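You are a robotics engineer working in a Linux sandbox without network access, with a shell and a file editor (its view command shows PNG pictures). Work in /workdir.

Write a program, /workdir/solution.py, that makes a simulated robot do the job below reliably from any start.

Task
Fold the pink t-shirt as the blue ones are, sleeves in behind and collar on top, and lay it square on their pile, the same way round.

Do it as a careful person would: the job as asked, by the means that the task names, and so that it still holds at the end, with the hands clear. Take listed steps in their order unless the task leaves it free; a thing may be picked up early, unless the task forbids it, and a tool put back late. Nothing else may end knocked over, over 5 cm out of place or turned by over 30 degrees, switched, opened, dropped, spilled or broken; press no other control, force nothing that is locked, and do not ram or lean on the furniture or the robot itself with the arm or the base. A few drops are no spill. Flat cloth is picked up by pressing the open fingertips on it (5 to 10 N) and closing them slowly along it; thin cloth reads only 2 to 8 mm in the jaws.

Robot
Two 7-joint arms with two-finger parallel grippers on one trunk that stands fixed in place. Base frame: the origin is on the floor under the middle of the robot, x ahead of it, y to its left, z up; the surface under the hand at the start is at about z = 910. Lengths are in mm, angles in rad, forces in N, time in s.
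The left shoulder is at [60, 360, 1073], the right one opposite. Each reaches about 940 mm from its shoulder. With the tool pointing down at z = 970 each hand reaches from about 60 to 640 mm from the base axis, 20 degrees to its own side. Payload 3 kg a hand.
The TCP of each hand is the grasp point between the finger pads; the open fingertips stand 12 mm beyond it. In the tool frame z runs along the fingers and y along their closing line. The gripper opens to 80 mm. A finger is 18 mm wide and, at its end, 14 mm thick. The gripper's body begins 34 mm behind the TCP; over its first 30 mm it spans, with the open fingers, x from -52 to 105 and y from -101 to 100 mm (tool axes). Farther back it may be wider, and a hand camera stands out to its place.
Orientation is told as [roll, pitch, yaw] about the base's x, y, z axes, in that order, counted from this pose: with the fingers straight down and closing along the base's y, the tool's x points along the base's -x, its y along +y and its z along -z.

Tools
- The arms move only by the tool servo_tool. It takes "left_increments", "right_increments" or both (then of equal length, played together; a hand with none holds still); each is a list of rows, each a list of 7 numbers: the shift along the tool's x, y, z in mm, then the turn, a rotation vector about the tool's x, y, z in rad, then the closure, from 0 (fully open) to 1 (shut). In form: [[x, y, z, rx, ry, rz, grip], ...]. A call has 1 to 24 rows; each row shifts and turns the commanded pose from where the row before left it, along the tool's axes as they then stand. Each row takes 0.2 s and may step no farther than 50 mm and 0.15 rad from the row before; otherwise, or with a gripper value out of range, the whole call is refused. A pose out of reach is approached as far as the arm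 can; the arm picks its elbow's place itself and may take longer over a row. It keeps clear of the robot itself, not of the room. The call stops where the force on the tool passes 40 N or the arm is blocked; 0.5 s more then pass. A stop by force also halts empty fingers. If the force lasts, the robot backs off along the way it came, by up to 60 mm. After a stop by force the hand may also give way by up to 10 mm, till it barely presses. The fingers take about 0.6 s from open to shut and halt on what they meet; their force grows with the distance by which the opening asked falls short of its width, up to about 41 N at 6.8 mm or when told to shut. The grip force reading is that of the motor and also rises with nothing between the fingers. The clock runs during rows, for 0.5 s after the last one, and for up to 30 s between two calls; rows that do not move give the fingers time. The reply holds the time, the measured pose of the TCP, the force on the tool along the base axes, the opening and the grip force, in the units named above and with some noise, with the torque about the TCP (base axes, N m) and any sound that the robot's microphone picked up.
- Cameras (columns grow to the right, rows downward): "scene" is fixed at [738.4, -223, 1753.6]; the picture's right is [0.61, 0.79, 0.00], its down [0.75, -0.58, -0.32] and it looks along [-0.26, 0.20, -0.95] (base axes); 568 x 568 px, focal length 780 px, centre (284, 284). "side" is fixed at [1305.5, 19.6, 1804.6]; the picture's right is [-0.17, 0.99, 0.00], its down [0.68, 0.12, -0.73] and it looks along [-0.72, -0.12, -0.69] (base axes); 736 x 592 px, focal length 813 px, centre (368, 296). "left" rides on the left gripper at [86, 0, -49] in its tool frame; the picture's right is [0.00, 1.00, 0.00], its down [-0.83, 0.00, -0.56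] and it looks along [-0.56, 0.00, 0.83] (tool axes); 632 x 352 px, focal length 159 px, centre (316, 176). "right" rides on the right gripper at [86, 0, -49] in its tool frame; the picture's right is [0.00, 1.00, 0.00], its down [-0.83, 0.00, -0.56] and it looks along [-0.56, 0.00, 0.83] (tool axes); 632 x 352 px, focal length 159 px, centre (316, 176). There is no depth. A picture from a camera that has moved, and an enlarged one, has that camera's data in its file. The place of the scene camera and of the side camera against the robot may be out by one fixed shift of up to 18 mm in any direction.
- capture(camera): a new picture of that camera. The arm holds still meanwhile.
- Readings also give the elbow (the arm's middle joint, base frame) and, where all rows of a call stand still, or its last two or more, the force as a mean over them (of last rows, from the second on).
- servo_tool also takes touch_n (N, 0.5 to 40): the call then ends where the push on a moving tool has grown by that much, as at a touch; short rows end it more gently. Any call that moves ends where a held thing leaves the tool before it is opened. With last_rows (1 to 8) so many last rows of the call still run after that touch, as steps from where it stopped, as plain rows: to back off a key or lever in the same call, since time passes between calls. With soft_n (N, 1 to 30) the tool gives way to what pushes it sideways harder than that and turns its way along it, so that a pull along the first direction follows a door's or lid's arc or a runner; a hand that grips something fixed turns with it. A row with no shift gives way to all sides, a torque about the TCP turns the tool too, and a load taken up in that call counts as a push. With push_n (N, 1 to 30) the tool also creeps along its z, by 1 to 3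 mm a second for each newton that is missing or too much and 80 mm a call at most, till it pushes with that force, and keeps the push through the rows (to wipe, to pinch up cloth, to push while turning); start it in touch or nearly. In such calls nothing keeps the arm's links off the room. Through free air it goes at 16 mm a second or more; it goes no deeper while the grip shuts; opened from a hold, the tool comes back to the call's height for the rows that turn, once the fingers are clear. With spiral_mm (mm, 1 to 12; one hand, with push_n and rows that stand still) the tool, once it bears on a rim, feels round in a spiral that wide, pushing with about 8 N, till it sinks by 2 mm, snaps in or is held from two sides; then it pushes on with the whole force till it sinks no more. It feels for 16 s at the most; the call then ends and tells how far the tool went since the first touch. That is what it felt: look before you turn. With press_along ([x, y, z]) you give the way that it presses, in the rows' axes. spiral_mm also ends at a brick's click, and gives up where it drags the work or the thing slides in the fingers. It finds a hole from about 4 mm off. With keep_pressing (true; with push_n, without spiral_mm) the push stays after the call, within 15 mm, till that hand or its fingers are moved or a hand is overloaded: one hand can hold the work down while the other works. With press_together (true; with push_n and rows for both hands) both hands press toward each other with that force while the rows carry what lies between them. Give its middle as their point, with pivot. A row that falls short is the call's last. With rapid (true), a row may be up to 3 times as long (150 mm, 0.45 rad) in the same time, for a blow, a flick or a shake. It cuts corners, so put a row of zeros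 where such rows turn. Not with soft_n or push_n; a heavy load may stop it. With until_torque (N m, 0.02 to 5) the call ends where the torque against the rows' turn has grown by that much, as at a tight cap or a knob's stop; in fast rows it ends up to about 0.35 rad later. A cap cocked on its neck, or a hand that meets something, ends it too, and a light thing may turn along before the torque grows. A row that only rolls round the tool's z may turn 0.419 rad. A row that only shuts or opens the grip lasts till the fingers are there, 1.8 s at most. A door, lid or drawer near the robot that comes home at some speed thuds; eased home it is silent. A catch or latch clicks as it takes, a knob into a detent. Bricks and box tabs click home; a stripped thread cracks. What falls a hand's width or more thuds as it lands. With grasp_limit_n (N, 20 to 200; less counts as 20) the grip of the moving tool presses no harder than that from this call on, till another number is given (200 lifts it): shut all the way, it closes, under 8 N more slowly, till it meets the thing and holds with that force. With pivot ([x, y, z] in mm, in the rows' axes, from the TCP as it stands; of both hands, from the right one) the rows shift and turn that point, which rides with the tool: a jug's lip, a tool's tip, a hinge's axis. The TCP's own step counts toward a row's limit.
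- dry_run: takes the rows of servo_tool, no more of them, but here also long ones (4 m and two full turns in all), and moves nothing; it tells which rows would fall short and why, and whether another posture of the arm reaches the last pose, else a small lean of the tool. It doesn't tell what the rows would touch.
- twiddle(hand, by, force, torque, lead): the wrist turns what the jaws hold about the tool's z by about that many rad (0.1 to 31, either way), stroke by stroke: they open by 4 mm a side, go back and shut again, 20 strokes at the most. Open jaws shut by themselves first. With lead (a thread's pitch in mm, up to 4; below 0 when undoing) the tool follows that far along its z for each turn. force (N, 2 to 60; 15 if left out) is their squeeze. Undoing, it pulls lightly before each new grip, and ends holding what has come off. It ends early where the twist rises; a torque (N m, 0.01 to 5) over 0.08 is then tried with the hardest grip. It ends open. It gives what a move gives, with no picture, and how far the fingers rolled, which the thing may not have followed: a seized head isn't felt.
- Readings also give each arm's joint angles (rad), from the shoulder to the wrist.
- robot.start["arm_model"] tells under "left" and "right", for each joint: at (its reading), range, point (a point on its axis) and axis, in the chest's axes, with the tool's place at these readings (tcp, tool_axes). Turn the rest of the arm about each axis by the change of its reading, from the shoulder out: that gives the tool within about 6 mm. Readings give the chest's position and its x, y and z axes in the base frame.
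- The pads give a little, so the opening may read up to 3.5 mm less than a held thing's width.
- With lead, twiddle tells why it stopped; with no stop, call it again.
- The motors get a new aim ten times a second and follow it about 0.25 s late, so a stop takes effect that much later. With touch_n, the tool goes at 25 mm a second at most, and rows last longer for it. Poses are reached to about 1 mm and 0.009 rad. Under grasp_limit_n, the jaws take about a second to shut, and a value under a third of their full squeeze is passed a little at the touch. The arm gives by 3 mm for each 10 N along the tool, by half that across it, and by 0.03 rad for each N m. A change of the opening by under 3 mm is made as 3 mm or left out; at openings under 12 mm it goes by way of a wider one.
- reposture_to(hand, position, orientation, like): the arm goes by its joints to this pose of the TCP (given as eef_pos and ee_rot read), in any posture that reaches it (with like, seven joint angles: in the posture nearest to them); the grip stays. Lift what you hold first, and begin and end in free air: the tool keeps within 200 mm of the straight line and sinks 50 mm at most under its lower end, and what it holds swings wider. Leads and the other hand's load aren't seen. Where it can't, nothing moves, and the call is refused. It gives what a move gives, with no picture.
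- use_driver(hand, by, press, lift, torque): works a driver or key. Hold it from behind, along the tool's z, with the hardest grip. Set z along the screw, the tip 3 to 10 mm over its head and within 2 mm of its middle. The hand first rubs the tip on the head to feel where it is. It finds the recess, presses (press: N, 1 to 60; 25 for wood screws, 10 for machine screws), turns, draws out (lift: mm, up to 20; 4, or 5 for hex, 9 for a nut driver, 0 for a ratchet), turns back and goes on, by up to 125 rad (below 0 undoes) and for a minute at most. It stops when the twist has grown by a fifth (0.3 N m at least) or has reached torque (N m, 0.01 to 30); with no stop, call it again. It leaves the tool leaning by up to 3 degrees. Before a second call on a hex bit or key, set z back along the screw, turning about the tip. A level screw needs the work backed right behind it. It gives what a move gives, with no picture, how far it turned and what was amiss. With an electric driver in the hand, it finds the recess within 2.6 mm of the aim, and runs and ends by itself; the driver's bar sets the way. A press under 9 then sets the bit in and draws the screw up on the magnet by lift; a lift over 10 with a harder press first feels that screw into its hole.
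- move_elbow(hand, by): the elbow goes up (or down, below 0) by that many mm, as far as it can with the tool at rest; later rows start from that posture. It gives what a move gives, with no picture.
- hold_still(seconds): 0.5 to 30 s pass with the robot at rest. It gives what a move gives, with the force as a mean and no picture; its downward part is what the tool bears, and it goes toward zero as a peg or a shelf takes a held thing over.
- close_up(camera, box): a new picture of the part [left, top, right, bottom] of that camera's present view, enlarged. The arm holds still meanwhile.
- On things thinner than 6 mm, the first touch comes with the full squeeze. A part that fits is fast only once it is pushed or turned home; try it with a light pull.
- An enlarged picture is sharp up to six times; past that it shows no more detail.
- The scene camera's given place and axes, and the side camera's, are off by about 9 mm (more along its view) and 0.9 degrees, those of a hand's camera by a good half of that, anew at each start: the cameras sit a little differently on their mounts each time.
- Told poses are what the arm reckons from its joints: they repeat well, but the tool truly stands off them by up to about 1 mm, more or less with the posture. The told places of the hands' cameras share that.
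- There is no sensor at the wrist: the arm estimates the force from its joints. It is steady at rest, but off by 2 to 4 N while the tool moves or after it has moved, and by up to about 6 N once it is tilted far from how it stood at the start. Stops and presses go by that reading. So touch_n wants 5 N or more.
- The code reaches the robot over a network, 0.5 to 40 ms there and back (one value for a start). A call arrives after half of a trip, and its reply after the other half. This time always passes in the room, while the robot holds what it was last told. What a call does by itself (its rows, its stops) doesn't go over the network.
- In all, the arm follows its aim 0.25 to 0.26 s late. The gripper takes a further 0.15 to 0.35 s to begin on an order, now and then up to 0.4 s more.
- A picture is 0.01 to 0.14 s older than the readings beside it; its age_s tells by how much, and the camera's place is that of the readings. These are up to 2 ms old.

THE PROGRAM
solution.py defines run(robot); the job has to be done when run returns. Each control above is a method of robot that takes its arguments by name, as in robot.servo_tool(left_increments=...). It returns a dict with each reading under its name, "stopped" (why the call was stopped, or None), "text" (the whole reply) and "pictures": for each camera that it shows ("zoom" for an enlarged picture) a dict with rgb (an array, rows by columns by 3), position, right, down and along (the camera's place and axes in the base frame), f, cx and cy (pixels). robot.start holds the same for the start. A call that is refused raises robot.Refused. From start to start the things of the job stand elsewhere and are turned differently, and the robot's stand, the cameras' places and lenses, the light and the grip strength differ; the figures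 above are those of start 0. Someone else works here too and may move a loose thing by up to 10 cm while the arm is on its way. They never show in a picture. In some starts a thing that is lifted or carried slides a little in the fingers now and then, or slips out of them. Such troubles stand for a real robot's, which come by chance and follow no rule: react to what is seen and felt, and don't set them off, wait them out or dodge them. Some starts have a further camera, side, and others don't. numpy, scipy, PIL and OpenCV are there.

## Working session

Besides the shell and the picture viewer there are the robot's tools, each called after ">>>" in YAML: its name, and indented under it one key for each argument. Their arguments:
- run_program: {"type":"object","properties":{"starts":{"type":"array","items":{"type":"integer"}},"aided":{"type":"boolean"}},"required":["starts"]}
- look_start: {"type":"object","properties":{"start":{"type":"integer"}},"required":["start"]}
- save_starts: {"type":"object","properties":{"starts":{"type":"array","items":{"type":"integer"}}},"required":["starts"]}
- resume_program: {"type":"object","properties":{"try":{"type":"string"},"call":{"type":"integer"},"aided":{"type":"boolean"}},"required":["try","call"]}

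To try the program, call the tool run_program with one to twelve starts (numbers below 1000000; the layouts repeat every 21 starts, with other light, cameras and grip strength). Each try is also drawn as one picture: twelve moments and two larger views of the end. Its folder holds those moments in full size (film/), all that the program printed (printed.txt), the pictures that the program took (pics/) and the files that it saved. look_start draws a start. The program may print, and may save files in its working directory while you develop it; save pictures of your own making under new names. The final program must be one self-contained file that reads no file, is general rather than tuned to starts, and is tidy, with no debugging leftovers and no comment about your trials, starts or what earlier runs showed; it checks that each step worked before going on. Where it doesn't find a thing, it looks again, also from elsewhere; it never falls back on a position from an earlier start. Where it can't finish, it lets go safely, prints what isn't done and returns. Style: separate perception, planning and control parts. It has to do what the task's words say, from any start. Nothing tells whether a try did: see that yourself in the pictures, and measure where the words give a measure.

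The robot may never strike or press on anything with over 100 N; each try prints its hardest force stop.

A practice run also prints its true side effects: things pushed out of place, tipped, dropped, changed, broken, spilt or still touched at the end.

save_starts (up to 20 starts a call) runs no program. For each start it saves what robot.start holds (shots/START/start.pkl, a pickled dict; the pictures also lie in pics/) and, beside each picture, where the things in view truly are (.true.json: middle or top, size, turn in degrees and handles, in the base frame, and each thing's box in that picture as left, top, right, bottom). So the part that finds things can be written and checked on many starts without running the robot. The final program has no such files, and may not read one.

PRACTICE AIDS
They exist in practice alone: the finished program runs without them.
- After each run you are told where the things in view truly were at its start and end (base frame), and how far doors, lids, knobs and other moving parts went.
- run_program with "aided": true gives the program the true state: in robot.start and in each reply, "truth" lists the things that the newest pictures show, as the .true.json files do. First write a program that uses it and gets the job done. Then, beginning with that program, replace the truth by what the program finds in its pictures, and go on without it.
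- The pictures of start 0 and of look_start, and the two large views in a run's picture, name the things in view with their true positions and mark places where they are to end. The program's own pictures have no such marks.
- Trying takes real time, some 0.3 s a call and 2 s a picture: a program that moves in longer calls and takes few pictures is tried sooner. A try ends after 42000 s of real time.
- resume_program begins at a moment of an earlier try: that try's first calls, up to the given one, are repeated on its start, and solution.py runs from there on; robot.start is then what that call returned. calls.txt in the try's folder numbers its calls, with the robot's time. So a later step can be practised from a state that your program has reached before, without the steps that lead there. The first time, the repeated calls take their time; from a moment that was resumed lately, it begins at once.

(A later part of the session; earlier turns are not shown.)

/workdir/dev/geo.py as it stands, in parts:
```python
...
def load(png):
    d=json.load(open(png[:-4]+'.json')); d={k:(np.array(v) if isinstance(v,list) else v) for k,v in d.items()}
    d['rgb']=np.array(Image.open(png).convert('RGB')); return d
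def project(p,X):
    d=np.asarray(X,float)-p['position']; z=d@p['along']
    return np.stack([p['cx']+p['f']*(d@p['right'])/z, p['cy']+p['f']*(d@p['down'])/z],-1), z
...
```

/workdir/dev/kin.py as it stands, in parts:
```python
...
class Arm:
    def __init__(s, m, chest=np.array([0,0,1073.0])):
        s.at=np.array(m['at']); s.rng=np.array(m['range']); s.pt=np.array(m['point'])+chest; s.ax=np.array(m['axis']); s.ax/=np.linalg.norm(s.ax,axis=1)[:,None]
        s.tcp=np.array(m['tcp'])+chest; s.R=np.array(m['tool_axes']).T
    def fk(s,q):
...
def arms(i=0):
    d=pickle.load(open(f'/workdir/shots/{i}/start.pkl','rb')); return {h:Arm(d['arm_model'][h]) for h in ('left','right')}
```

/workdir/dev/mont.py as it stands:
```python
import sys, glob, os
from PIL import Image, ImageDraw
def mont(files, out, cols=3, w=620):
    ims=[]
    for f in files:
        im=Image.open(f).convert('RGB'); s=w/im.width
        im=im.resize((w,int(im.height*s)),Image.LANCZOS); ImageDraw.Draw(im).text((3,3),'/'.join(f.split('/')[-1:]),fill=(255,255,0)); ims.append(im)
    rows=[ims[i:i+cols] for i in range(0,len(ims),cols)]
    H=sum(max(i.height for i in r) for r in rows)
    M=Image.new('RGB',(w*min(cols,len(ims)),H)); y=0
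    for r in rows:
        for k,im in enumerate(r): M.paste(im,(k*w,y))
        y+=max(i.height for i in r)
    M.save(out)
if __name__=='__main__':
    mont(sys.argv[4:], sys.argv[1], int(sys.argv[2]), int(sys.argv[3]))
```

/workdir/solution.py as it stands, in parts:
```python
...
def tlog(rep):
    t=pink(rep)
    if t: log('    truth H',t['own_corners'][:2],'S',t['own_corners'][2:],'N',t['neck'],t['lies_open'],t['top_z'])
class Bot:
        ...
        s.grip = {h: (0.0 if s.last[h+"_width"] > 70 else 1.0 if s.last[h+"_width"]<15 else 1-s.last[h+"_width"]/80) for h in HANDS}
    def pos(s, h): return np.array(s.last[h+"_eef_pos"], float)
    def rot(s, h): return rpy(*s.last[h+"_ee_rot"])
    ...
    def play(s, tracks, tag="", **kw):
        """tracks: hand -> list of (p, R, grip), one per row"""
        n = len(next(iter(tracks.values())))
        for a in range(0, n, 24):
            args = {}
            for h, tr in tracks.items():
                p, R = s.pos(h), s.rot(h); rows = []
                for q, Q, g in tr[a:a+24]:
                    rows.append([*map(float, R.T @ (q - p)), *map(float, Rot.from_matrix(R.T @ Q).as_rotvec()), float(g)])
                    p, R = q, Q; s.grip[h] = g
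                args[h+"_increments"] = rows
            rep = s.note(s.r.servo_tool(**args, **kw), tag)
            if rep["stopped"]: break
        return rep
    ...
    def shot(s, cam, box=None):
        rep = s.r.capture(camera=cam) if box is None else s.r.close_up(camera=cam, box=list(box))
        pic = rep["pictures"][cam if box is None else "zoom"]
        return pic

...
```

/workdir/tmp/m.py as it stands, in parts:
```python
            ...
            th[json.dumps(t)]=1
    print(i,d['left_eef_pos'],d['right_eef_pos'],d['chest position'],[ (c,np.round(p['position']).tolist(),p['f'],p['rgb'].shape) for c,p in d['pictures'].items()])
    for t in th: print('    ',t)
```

View /workdir/tmp/a.png

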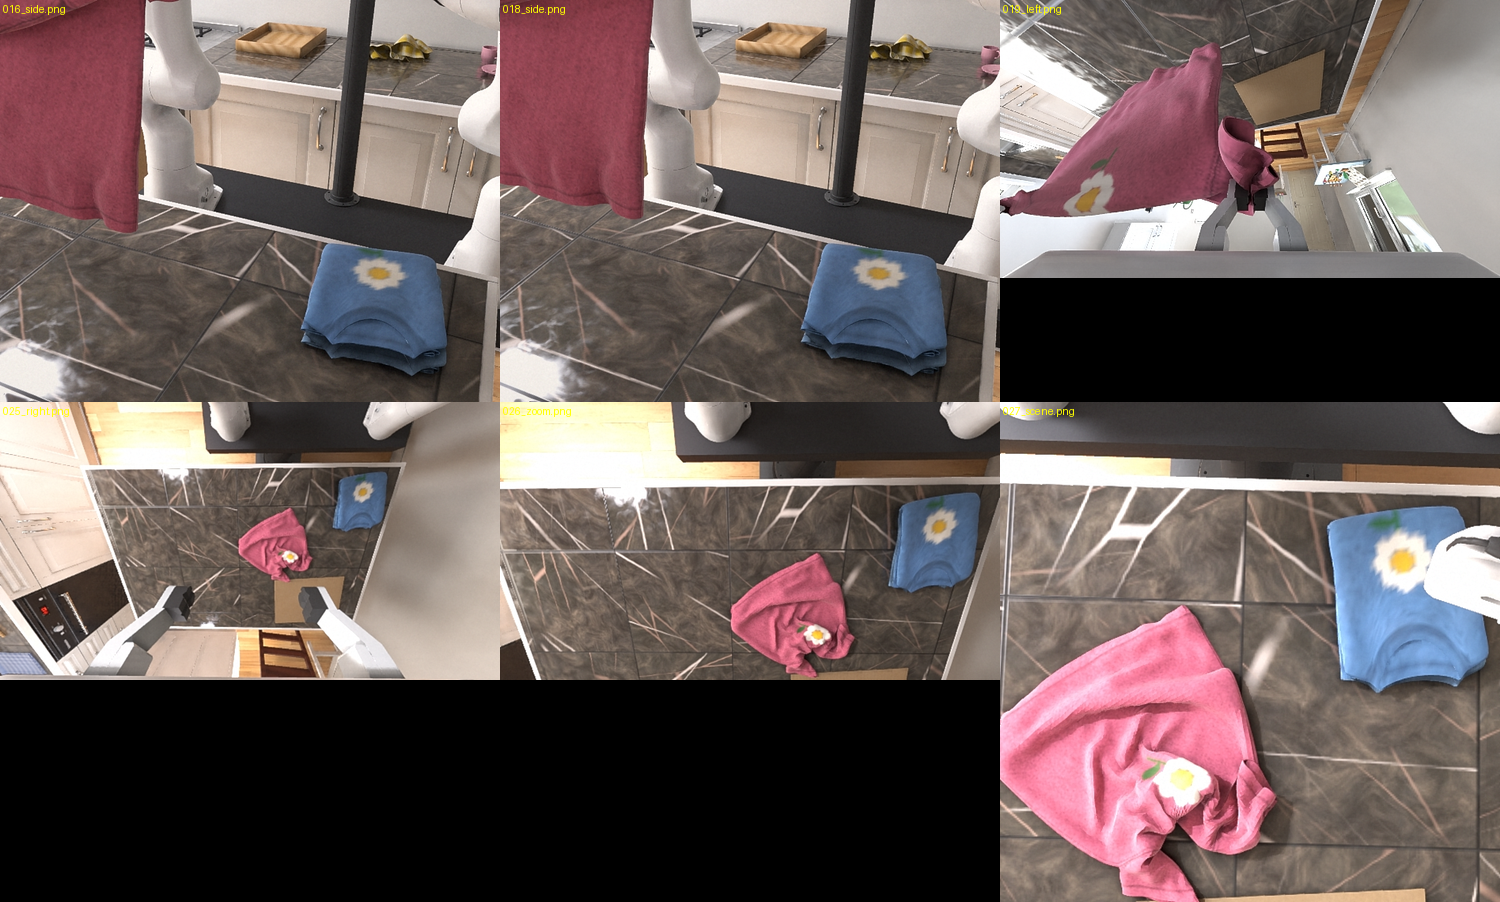

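```bash
cd /workdir
cat > dev/lib1.py <<'E'
import numpy as np, cv2, pickle, time
from scipy.spatial.transform import Rotation as Rot
R0 = np.diag([-1.0, 1.0, -1.0])
HANDS = ("left", "right")
UP = np.array([0, 0, 1.0])
LOG = open('log.txt', 'w'); T0 = time.time()
def log(*a): print(*a, file=LOG, flush=True)
def pink(rep):
    for t in rep.get('truth') or []:
        if 'pink' in t['name']: return t
def tlog(rep):
    t = pink(rep)
    if t: log('    truth H', np.int_(t['own_corners'][:2]).tolist(), 'S', np.int_(t['own_corners'][2:]).tolist(), 'N', np.int_(t['neck']).tolist(), t['lies_open'], t['top_z'])
def rpy(r=0, p=0, y=0): return Rot.from_euler("xyz", [r, p, y]).as_matrix() @ R0
def rv(v): return cv2.Rodrigues(np.asarray(v, float))[0]
def unit(v): v = np.asarray(v, float); return v/np.linalg.norm(v)
def hd(a): return np.array([np.cos(a), np.sin(a)])
def p3(p, z): return np.array([p[0], p[1], z], float)
def tool(cam_dir, tilt=0.0):
    """fingers down, camera on side cam_dir (angle); tilt>0 swings the fingertips toward the camera side"""
    return rpy(0, tilt, cam_dir - np.pi)
class Arm:
    def __init__(s, m, chest):
        s.at=np.array(m['at']); s.rng=np.array(m['range']); s.pt=np.array(m['point'])+chest; s.ax=np.array(m['axis']); s.ax/=np.linalg.norm(s.ax,axis=1)[:,None]
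        s.tcp=np.array(m['tcp'])+chest; s.R=np.array(m['tool_axes']).T
    def fk(s,q):
        R=np.eye(3); t=np.zeros(3); P=[];A=[]
        for i in range(7):
            P.append(R@s.pt[i]+t); A.append(R@s.ax[i])
            Q=rv(s.ax[i]*(q[i]-s.at[i]))
            t=t+R@(s.pt[i]-Q@s.pt[i]); R=R@Q
        return R@s.tcp+t, R@s.R, np.array(P), np.array(A)
    def span(s,p,R):
        f=p-207*R[:,2]-s.pt[0]; ax=f@R[:,2]; rad=np.linalg.norm(f-ax*R[:,2])
        return np.hypot(ax,rad-88)
def twist(R):
    """heading of the camera side of a tool that points roughly down"""
    z=R[:,2]; a=np.cross(z,-UP); n=np.linalg.norm(a)
    x=R[:,0] if n<1e-9 else rv(a/n*np.arctan2(n,-z[2]))@R[:,0]
    return np.arctan2(x[1],x[0])
def yaw_of(h,R):
    y=twist(R)-np.pi; mid=-0.9 if h=='left' else 0.9
    return (y-mid+np.pi)%(2*np.pi)+mid-np.pi
def blend(h,A,B,u):
    ya,yb=yaw_of(h,A),yaw_of(h,B)
    ta=Rot.from_matrix(A@rpy(0,0,ya).T).as_rotvec(); tb=Rot.from_matrix(B@rpy(0,0,yb).T).as_rotvec()
    return rv(ta+(tb-ta)*u)@rpy(0,0,ya+(yb-ya)*u)
def turn_size(h,A,B):
    return sum(Rot.from_matrix(blend(h,A,B,k/4).T@blend(h,A,B,(k+1)/4)).magnitude() for k in range(4))
class Bot:
    def __init__(s, robot):
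        s.r = robot; s.last = robot.start; s.n = 0
        s.grip = {h: (1.0 if s.last[h+"_width"]<15 else max(0,1-s.last[h+"_width"]/80)) for h in HANDS}
        if 'arm_model' in robot.start: s.arm={h:Arm(robot.start['arm_model'][h],np.array(robot.start['chest position'])) for h in HANDS}
    def pos(s, h): return np.array(s.last[h+"_eef_pos"], float)
    def rot(s, h): return rpy(*s.last[h+"_ee_rot"])
    def note(s, rep, tag=""):
        s.last = rep; s.n+=1
        log(f"{s.n}[{tag}] t={rep['t']:.1f} wall={time.time()-T0:.0f} {rep['stopped'] or ''}", *[f"| {h[0]} {np.int_(np.round(rep[h+'_eef_pos'])).tolist()} F={np.int_(np.round(rep[h+'_wrist_force'])).tolist()} w={rep[h+'_width']}" for h in HANDS])
        extra=[l for l in rep['text'].split('\n') if not l.startswith(('t:','left_','right_','chest','left joints','right joints'))]
        if extra: log('    text',extra)
        tlog(rep)
        return rep
    def play(s, tracks, tag="", **kw):
        n = len(next(iter(tracks.values())))
        for a in range(0, n, 24):
            args = {}
            for h, tr in tracks.items():
                p, R = s.pos(h), s.rot(h); rows = []
                for q, Q, g in tr[a:a+24]:
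                    rows.append([*map(float, R.T @ (q - p)), *map(float, Rot.from_matrix(R.T @ Q).as_rotvec()), float(g)])
                    p, R = q, Q; s.grip[h] = g
                args[h+"_increments"] = rows
            rep = s.note(s.r.servo_tool(**args, **kw), tag)
            if rep["stopped"]: break
        return rep
    def move(s, step=45, turn=0.13, tag="", opts={}, fast=False, **goals):
        if fast: step,turn,opts=90,0.3,dict(opts,rapid=True)
        goals = {h: (g if isinstance(g, list) else [g]) for h, g in goals.items()}
        cur = {h: (s.pos(h), s.rot(h), s.grip[h]) for h in goals}
        tracks = {h: [] for h in goals}
        for k in range(len(next(iter(goals.values())))):
            nxt = {}
            for h in goals:
                g = tuple(goals[h][k]) + (None,)*3
                nxt[h] = (cur[h][0] if g[0] is None else np.array(g[0], float), cur[h][1] if g[1] is None else g[1], cur[h][2] if g[2] is None else g[2])
            n = max(1, *[int(np.ceil(max(np.linalg.norm(nxt[h][0]-cur[h][0])/step, turn_size(h,cur[h][1],nxt[h][1])/turn))) for h in goals])
            for h in goals:
                for i in range(1, n+1):
                    u = i/n
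                    tracks[h].append((cur[h][0]+(nxt[h][0]-cur[h][0])*u, blend(h,cur[h][1],nxt[h][1],u), cur[h][2]+(nxt[h][2]-cur[h][2])*u))
            cur = nxt
        return s.play(tracks, tag, **opts)
    def shot(s, cam, box=None):
        rep = s.r.capture(camera=cam) if box is None else s.r.close_up(camera=cam, box=[int(v) for v in box]); s.n+=1
        if rep.get('truth'): s.last=dict(s.last,truth=rep['truth'])
        return rep["pictures"][cam if box is None else "zoom"]
def project(p,X):
    d=np.asarray(X,float)-np.array(p['position']); z=d@np.array(p['along'])
    return np.stack([p['cx']+p['f']*(d@np.array(p['right']))/z, p['cy']+p['f']*(d@np.array(p['down']))/z],-1), z
X1,Y1,NX,NY=950,450,720,1200
def ortho(pics,z=914):
    X,Y=np.meshgrid(X1-np.arange(NX),Y1-np.arange(NY),indexing='ij'); G=np.stack([X,Y,np.full_like(X,z)],-1).astype('f4')
    out=np.zeros((NX,NY,3),'u1')
    for p in pics:
        uv,d=project(p,G); H,W=p['rgb'].shape[:2]
        ok=(d>1)&(uv[...,0]>1)&(uv[...,0]<W-1)&(uv[...,1]>1)&(uv[...,1]<H-1)
        im=cv2.remap(p['rgb'],(uv[...,0]-.5).astype('f4'),(uv[...,1]-.5).astype('f4'),cv2.INTER_LINEAR); out[ok]=im[ok]
    return out
PARK={'left':([430,330,1250],rpy()),'right':([430,-480,1250],rpy())}
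def survey(b,name,c,h='right',half=300,height=1400):
    o='left' if h=='right' else 'right'
    R=tool(np.pi,0.35); cam=p3([min(c[0]-40,540),c[1]],height)
    b.move(tag='survey',fast=True,**{h:(cam-R@[86,0,-49],R,0),o:PARK[o]})
    pics=[b.shot(h)]
    uv,_=project(pics[0],[[c[0]+i*half,c[1]+j*half,912] for i in(-1,1) for j in(-1,1)])
    lo=np.maximum(uv.min(0),0); hi=np.minimum(uv.max(0),[632,300]); w,hh=158,88
    for u in np.linspace(lo[0],hi[0]-w,int(np.ceil((hi[0]-lo[0])/(w-4)))):
        for v in np.linspace(lo[1],hi[1]-hh,int(np.ceil((hi[1]-lo[1])/(hh-4)))):
            pics.append(b.shot(h,(u,v,int(u)+w,int(v)+hh)))
    im=ortho(pics); cv2.imwrite(f'top_{name}.png',im[...,::-1]); log('survey',name,b.n); tlog(b.last)
    pickle.dump(dict(cam=pics[0]['position'],truth=b.last.get('truth')),open(f'top_{name}.pkl','wb'))
    return im
def pinch(b, pts, z=922, pre=0.35, push=7, fast=True):
    b.move(tag='over', fast=fast, **{h:(p3(p,z+110),R,pre) for h,(p,R) in pts.items()})
    b.move(tag='down', **{h:(p3(p,z+8),R,pre) for h,(p,R) in pts.items()})
    b.play({h:[(b.pos(h),b.rot(h),pre)]*3 for h in pts}, 'press', push_n=push)
    b.play({h:[(b.pos(h)+[0.05*(i%2),0,0],b.rot(h),g) for i,g in enumerate(np.r_[np.linspace(pre,1,7)[1:],1,1],1)] for h in pts}, 'close', push_n=push)
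def release(b,hands,grip=0.55,rise=120):
    b.move(tag='open',**{h:(None,None,grip) for h in hands})
    b.move(tag='rise',**{h:(b.pos(h)+UP*rise,) for h in hands})
E
cat > dev/e4.py <<'E'
def run(robot):
    b = Bot(robot)
    pk=pink(robot.start)
    c=np.array(pk['centre'][:2]); S1,S2=np.array(pk['own_corners'][2:])[:,:2]
    survey(b,'0',c,half=160)
    u=unit(S1-c); a=np.arctan2(u[1],u[0])
    g=S1-u*12
    pinch(b,{'right':(g,tool(a-np.pi/2,0))})
    end=S2+hd(-np.pi/2-np.clip((S2[0]-520)/350,0,0.45))*450
    b.move(right=[(p3(g+u*20,950),),(p3(end,950),tool(np.pi)),(p3(end,930),)],tag='drag')
    release(b,['right'])
    survey(b,'1',(S2+end)/2)
    pk=pink(b.last); S1,S2=np.array(pk['own_corners'][2:])[:,:2]; N=np.array(pk['neck'][:2])
    u=unit(S2-S1); v=np.array([u[1],-u[0]]); a=np.arctan2(u[1],u[0])
    L=N+u*115-v*10; Rr=N-u*115-v*10
    pinch(b,{'left':(L,tool(a+np.pi,0.5)),'right':(Rr,tool(a+np.pi,0))})
    yc=min(-130,pink(b.last) and [t for t in robot.start['truth'] if 'blue' in t['name']][0]['centre'][1]-350)
    d=np.linalg.norm(b.pos('left')-b.pos('right'))/2
    def both(x,z,t=0.4): return {'left':([x,yc+d,z],tool(-np.pi/2,t)),'right':([x,yc-d,z],tool(np.pi/2*3,-0.0))}
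    def path(*pts):
        w=[both(*p) for p in pts]; return {h:[k[h] for k in w] for h in HANDS}
    b.move(tag='lift',left=(b.pos('left')+UP*80,),right=(b.pos('right')+UP*80,))
    b.move(tag='hang',**path((560,1370)))
    b.shot('side')
    b.move(tag='out',**path((660,1290)))
    b.move(tag='lay',**path((640,1230),(520,1080),(400,950),(370,930)))
    release(b,HANDS)
    survey(b,'2',[570,yc])
E
cat dev/lib1.py dev/e4.py > solution.py
```

```text
(no output)
```

>>> run_program:
  starts: [0,1,3,4,8,10,11,18]
  aided: true

```text
start 0: the program ran to its end; ended at 50 s after 38 calls; force stops 0; side effects: none; picture: runs/006_start0/film.png
truly, at the start (base frame, mm): pink t-shirt middle [701.0, -168.0, 944.0], its own corners (two of the hem, then the upper outer ends) [[637.0, -171.0, 912.0], [693.0, -163.0, 911.0], [741.0, -261.0, 911.0], [653.0, -99.0, 911.0]], the middle of its top edge [791.0, -180.0, 911.0], 20% lying open; folded blue t-shirt middle [497.0, 97.0, 941.0], turned -83.0 degrees; folded blue t-shirt middle [509.0, 106.0, 920.0], turned -86.0 degrees
truly, at the end (base frame, mm): pink t-shirt middle [614.0, -319.0, 928.0], its own corners (two of the hem, then the upper outer ends) [[631.0, -205.0, 921.0], [638.0, -279.0, 911.0], [484.0, -515.0, 918.0], [727.0, -190.0, 911.0]], the middle of its top edge [701.0, -415.0, 912.0], 43% lying open; folded blue t-shirt middle [497.0, 97.0, 941.0], turned -83.0 degrees; folded blue t-shirt middle [509.0, 106.0, 920.0], turned -86.0 degrees

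start 1: the program ran to its end; ended at 40 s after 38 calls; force stops 0; side effects: none; picture: runs/006_start1/film.png
truly, at the start (base frame, mm): pink t-shirt middle [603.0, -62.0, 944.0], its own corners (two of the hem, then the upper outer ends) [[543.0, -40.0, 912.0], [598.0, -54.0, 911.0], [605.0, -163.0, 911.0], [585.0, 20.0, 911.0]], the middle of its top edge [682.0, -107.0, 911.0], 20% lying open; folded blue t-shirt middle [429.0, 201.0, 941.0], turned -96.0 degrees; folded blue t-shirt middle [439.0, 198.0, 920.0], turned -99.0 degrees
truly, at the end (base frame, mm): pink t-shirt middle [532.0, -27.0, 932.0], its own corners (two of the hem, then the upper outer ends) [[593.0, 18.0, 913.0], [488.0, -67.0, 911.0], [675.0, -86.0, 911.0], [468.0, -36.0, 963.0]], the middle of its top edge [470.0, -87.0, 921.0], 28% lying open; folded blue t-shirt middle [429.0, 201.0, 941.0], turned -96.0 degrees; folded blue t-shirt middle [439.0, 198.0, 920.0], turned -99.0 degrees

start 3: the program ran to its end; ended at 47 s after 38 calls; force stops 0; side effects: none; picture: runs/006_start3/film.png
truly, at the start (base frame, mm): pink t-shirt middle [691.0, -59.0, 944.0], its own corners (two of the hem, then the upper outer ends) [[628.0, -65.0, 912.0], [683.0, -54.0, 911.0], [737.0, -149.0, 911.0], [640.0, 8.0, 911.0]], the middle of its top edge [782.0, -66.0, 911.0], 20% lying open; folded blue t-shirt middle [461.0, 197.0, 941.0], turned -88.0 degrees; folded blue t-shirt middle [471.0, 202.0, 920.0], turned -91.0 degrees
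truly, at the end (base frame, mm): pink t-shirt middle [607.0, -215.0, 928.0], its own corners (two of the hem, then the upper outer ends) [[624.0, -109.0, 912.0], [628.0, -174.0, 911.0], [482.0, -409.0, 915.0], [716.0, -93.0, 911.0]], the middle of its top edge [689.0, -312.0, 912.0], 41% lying open; folded blue t-shirt middle [461.0, 197.0, 941.0], turned -88.0 degrees; folded blue t-shirt middle [471.0, 202.0, 920.0], turned -91.0 degrees

start 4: the program ran to its end; ended at 43 s after 38 calls; force stops 0; side effects: none; picture: runs/006_start4/film.png
truly, at the start (base frame, mm): pink t-shirt middle [570.0, -149.0, 944.0], its own corners (two of the hem, then the upper outer ends) [[507.0, -141.0, 912.0], [563.0, -142.0, 911.0], [594.0, -247.0, 911.0], [534.0, -73.0, 911.0]], the middle of its top edge [657.0, -176.0, 911.0], 20% lying open; folded blue t-shirt middle [501.0, 103.0, 941.0], turned -87.0 degrees; folded blue t-shirt middle [512.0, 108.0, 920.0], turned -90.0 degrees
truly, at the end (base frame, mm): pink t-shirt middle [552.0, -295.0, 927.0], its own corners (two of the hem, then the upper outer ends) [[524.0, -152.0, 912.0], [555.0, -247.0, 911.0], [515.0, -519.0, 911.0], [608.0, -143.0, 911.0]], the middle of its top edge [665.0, -359.0, 912.0], 41% lying open; folded blue t-shirt middle [501.0, 103.0, 941.0], turned -87.0 degrees; folded blue t-shirt middle [512.0, 108.0, 920.0], turned -90.0 degrees

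start 8: the program ran to its end; ended at 41 s after 38 calls; force stops 0; side effects: none; picture: runs/006_start8/film.png
truly, at the start (base frame, mm): pink t-shirt middle [681.0, -118.0, 944.0], its own corners (two of the hem, then the upper outer ends) [[621.0, -141.0, 912.0], [671.0, -116.0, 911.0], [748.0, -194.0, 911.0], [613.0, -68.0, 911.0]], the middle of its top edge [770.0, -101.0, 911.0], 20% lying open; folded blue t-shirt middle [542.0, 153.0, 941.0], turned -92.0 degrees; folded blue t-shirt middle [552.0, 155.0, 920.0], turned -95.0 degrees
truly, at the end (base frame, mm): pink t-shirt middle [604.0, -295.0, 928.0], its own corners (two of the hem, then the upper outer ends) [[617.0, -184.0, 916.0], [630.0, -246.0, 911.0], [493.0, -502.0, 917.0], [712.0, -162.0, 911.0]], the middle of its top edge [694.0, -386.0, 912.0], 43% lying open; folded blue t-shirt middle [542.0, 153.0, 941.0], turned -92.0 degrees; folded blue t-shirt middle [552.0, 155.0, 920.0], turned -95.0 degrees

start 10: the program ran to its end; ended at 42 s after 38 calls; force stops 0; side effects: none; picture: runs/006_start10/film.png
truly, at the start (base frame, mm): pink t-shirt middle [571.0, 45.0, 944.0], its own corners (two of the hem, then the upper outer ends) [[508.0, 38.0, 912.0], [563.0, 50.0, 911.0], [618.0, -44.0, 911.0], [519.0, 111.0, 911.0]], the middle of its top edge [662.0, 40.0, 911.0], 20% lying open; folded blue t-shirt middle [457.0, 302.0, 941.0], turned -93.0 degrees; folded blue t-shirt middle [467.0, 302.0, 920.0], turned -95.0 degrees
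truly, at the end (base frame, mm): pink t-shirt middle [542.0, -17.0, 933.0], its own corners (two of the hem, then the upper outer ends) [[576.0, 56.0, 912.0], [543.0, -32.0, 911.0], [633.0, -105.0, 919.0], [467.0, -32.0, 948.0]], the middle of its top edge [468.0, -77.0, 912.0], 27% lying open; folded blue t-shirt middle [457.0, 302.0, 941.0], turned -93.0 degrees; folded blue t-shirt middle [467.0, 302.0, 920.0], turned -95.0 degrees

start 11: the program ran to its end; ended at 39 s after 38 calls; force stops 0; side effects: none; picture: runs/006_start11/film.png
truly, at the start (base frame, mm): pink t-shirt middle [667.0, 33.0, 944.0], its own corners (two of the hem, then the upper outer ends) [[607.0, 56.0, 912.0], [662.0, 41.0, 911.0], [667.0, -68.0, 911.0], [650.0, 116.0, 911.0]], the middle of its top edge [745.0, -13.0, 911.0], 20% lying open; folded blue t-shirt middle [407.0, 303.0, 941.0], turned -89.0 degrees; folded blue t-shirt middle [417.0, 307.0, 920.0], turned -91.0 degrees
truly, at the end (base frame, mm): pink t-shirt middle [597.0, -96.0, 928.0], its own corners (two of the hem, then the upper outer ends) [[619.0, 43.0, 912.0], [619.0, -53.0, 911.0], [481.0, -300.0, 911.0], [705.0, 26.0, 911.0]], the middle of its top edge [676.0, -196.0, 912.0], 41% lying open; folded blue t-shirt middle [407.0, 303.0, 941.0], turned -89.0 degrees; folded blue t-shirt middle [417.0, 307.0, 920.0], turned -91.0 degrees

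start 18: the program ran to its end; ended at 45 s after 38 calls; force stops 0; side effects: none; picture: runs/006_start18/film.png
truly, at the start (base frame, mm): pink t-shirt middle [717.0, -72.0, 944.0], its own corners (two of the hem, then the upper outer ends) [[655.0, -60.0, 912.0], [711.0, -65.0, 911.0], [736.0, -171.0, 911.0], [686.0, 6.0, 911.0]], the middle of its top edge [802.0, -103.0, 911.0], 20% lying open; folded blue t-shirt middle [536.0, 206.0, 941.0], turned -87.0 degrees; folded blue t-shirt middle [547.0, 212.0, 920.0], turned -90.0 degrees
truly, at the end (base frame, mm): pink t-shirt middle [627.0, -206.0, 928.0], its own corners (two of the hem, then the upper outer ends) [[654.0, -84.0, 921.0], [655.0, -166.0, 911.0], [487.0, -396.0, 916.0], [749.0, -95.0, 911.0]], the middle of its top edge [700.0, -313.0, 912.0], 42% lying open; folded blue t-shirt middle [536.0, 206.0, 941.0], turned -87.0 degrees; folded blue t-shirt middle [547.0, 212.0, 920.0], turned -90.0 degrees
```

```bash
cd /workdir; grep -v truth runs/006_start1/log.txt | cut -c1-330; grep -h survey\\] runs/006_start*/log.txt | cut -c1-40 | awk 'NR%3==0'; cat > dev/tops.py <<'E'
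import sys,cv2,numpy as np,pickle
def crop(f,size=640):
    im=cv2.imread(f); a=im.astype(int); m=((a[...,2]-a[...,1]>40)&(a[...,0]>a[...,1]-12)).astype('u1')
    n,l,st,c=cv2.connectedComponentsWithStats(m)
    k=1+np.argmax(st[1:,4]) if n>1 else 0
    cx,cy=st[k,0]+st[k,2]//2,st[k,1]+st[k,3]//2
    try:
        for t in pickle.load(open(f[:-4]+'.pkl','rb'))['truth'] or []:
            if 'pink' in t['name']:
                for nm,q in zip(['H1','H2','S1','S2','N'],t['own_corners']+[t['neck']]):
                    u=(int(450-q[1]),int(950-q[0])); cv2.circle(im,u,3,(0,255,0),-1); cv2.putText(im,nm,u,0,.6,(0,255,255))
    except FileNotFoundError: pass
    im=cv2.copyMakeBorder(im,size,size,size,size,0); im=im[cy+size//2:cy+size//2+size,cx+size//2:cx+size//2+size].copy()
    cv2.putText(im,f.replace('runs/','').replace('top_','')[:-4]+f' @{950-cy},{450-cx}',(3,20),0,.7,(0,255,255),2); return im
if __name__=='__main__':
    cols,w,size=map(int,sys.argv[1:4]); ims=[cv2.resize(crop(f,size),(w,w),interpolation=cv2.INTER_AREA) for f in sys.argv[4:]]
    ims+=[ims[0]*0]*(-len(ims)%cols)
    cv2.imwrite('tmp/a.png',np.vstack([np.hstack(ims[k:k+cols]) for k in range(0,len(ims),cols)]))
E
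python3 dev/tops.py 4 450 560 runs/006_start*/top_1.png
```

```text
1[survey] t=2.0 wall=3  | l [430, 329, 1250] F=[1, 1, 0] w=80.0 | r [586, -96, 1306] F=[-1, 1, 0] w=80.0
    text ['right hand out of reach, approached as far as the arm can: row 3 (row 3: the arm is stretched; short by 42.0 mm and 0.052 rad)']
survey 0 4
5[over] t=4.4 wall=13  | l [430, 329, 1250] F=[1, 1, 1] w=80.0 | r [603, -152, 1032] F=[-1, 0, 0] w=52.0
6[down] t=5.5 wall=31  | l [430, 330, 1250] F=[0, 1, 1] w=80.0 | r [607, -151, 933] F=[0, 0, 6] w=51.8
7[press] t=6.6 wall=63  | l [430, 330, 1250] F=[0, 1, 1] w=80.0 | r [607, -151, 932] F=[0, 0, 7] w=51.8
8[close] t=9.5 wall=143  | l [430, 330, 1250] F=[0, 1, 1] w=80.0 | r [606, -151, 926] F=[-2, 0, 6] w=2.4
9[drag] t=12.6 wall=205  | l [430, 330, 1250] F=[1, 2, 0] w=80.0 | r [503, -422, 929] F=[-1, 2, 2] w=2.4
10[open] t=14.5 wall=238  | l [430, 330, 1250] F=[1, 2, 0] w=80.0 | r [503, -422, 929] F=[-1, 2, 1] w=36.4
11[rise] t=15.6 wall=255  | l [430, 330, 1250] F=[1, 1, 1] w=80.0 | r [502, -422, 1049] F=[1, 0, 0] w=36.4
12[survey] t=17.4 wall=267  | l [430, 330, 1250] F=[-1, 1, 1] w=80.0 | r [566, -200, 1324] F=[2, 0, 1] w=80.0
survey 1 19
20[over] t=20.7 wall=277  | l [696, -153, 1036] F=[0, 2, 2] w=52.0 | r [615, -376, 1031] F=[0, 1, 1] w=52.0
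    text ['left hand out of reach, approached as far as the arm can: row 7 (row 7: the arm is stretched; short by 11.0 mm and 0.017 rad)']
21[down] t=22.1 wall=286  | l [700, -162, 930] F=[0, 1, 0] w=52.0 | r [617, -376, 930] F=[0, 2, 1] w=52.0
22[press] t=23.2 wall=301  | l [699, -165, 927] F=[2, 1, 5] w=52.0 | r [616, -376, 924] F=[0, 1, 2] w=52.0
23[close] t=25.7 wall=333  | l [699, -165, 927] F=[0, 0, 6] w=2.4 | r [616, -376, 924] F=[0, 2, 6] w=0.0
24[lift] t=26.8 wall=346  | l [698, -164, 992] F=[0, -1, 1] w=2.4 | r [615, -376, 1000] F=[0, 1, 0] w=0.0
    text ['left hand out of reach, approached as far as the arm can: row 2 (row 2: the arm is stretched; short by 11.0 mm and 0.0 rad)']
25[hang] t=30.4 wall=387  | l [560, -36, 1370] F=[-1, 0, 0] w=2.4 | r [560, -261, 1370] F=[0, 1, 0] w=0.0
27[out] t=31.5 wall=401  | l [659, -35, 1291] F=[0, 2, 2] w=2.4 | r [659, -262, 1290] F=[1, 2, 1] w=0.0
28[lay] t=34.4 wall=436  | l [369, -34, 930] F=[2, 2, 1] w=2.4 | r [371, -262, 929] F=[1, 0, -1] w=0.0
29[open] t=35.5 wall=451  | l [369, -34, 930] F=[1, 3, 2] w=36.4 | r [371, -262, 929] F=[1, 1, -1] w=36.0
30[rise] t=37.1 wall=461  | l [370, -34, 1050] F=[1, 0, 2] w=36.4 | r [371, -262, 1049] F=[0, 2, 0] w=36.0
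31[survey] t=39.5 wall=464  | l [429, 330, 1250] F=[0, 0, 1] w=36.4 | r [589, -152, 1316] F=[0, 2, 0] w=80.0
    text ['right hand out of reach, approached as far as the arm can: row 6 (row 6: the arm is stretched; short by 11.0 mm and 0.052 rad)']
survey 2 38
31[survey] t=50.0 wall=458  | l [431, 33
31[survey] t=39.5 wall=464  | l [429, 33
31[survey] t=42.0 wall=493  | l [430, 33
31[survey] t=38.4 wall=275  | l [430, 33
31[survey] t=44.6 wall=369  | l [431, 33
31[survey] t=46.5 wall=425  | l [430, 33
31[survey] t=42.3 wall=312  | l [431, 32
31[survey] t=40.5 wall=320  | l [430, 33
```

View /workdir/tmp/a.png

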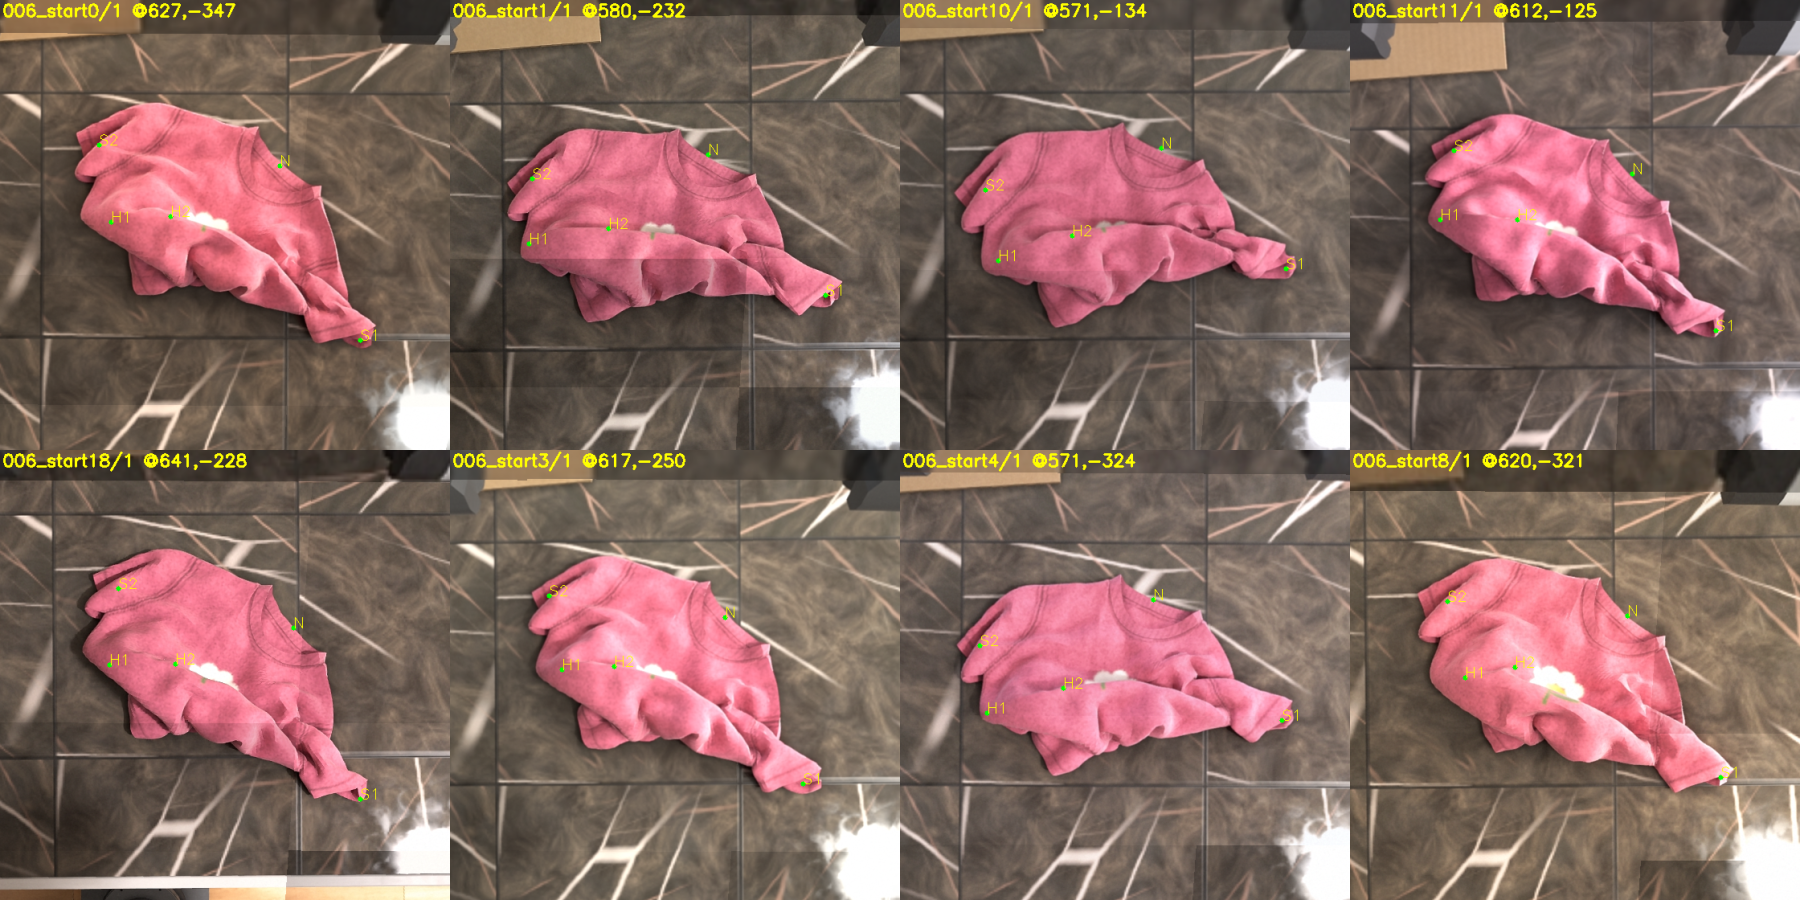

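```bash
cd /workdir; cat > tmp/v.py <<'E'
import sys; sys.path.insert(0,'dev')
import cv2,numpy as np
from tops import crop
out=[]
for f in ['runs/006_start4/top_1.png','runs/006_start10/top_2.png']:
    im=crop(f,440); g=np.log(im[...,1:].astype('f4').mean(2)+5)
    s=1.3; G=cv2.GaussianBlur(g,(0,0),s)
    xx=cv2.Sobel(G,-1,2,0,ksize=3)/4; yy=cv2.Sobel(G,-1,0,2,ksize=3)/4; xy=cv2.Sobel(G,-1,1,1,ksize=3)/4
    l=(xx+yy)/2+np.sqrt(((xx-yy)/2)**2+xy**2)
    r=np.clip(l*6000,0,255).astype('u1')
    out.append(cv2.resize(np.hstack([im,cv2.cvtColor(r,cv2.COLOR_GRAY2BGR)]),None,fx=1.6,fy=1.6,interpolation=cv2.INTER_CUBIC))
cv2.imwrite('tmp/a.png',np.vstack(out))
E
python3 tmp/v.py
```

```text
(no output)
```

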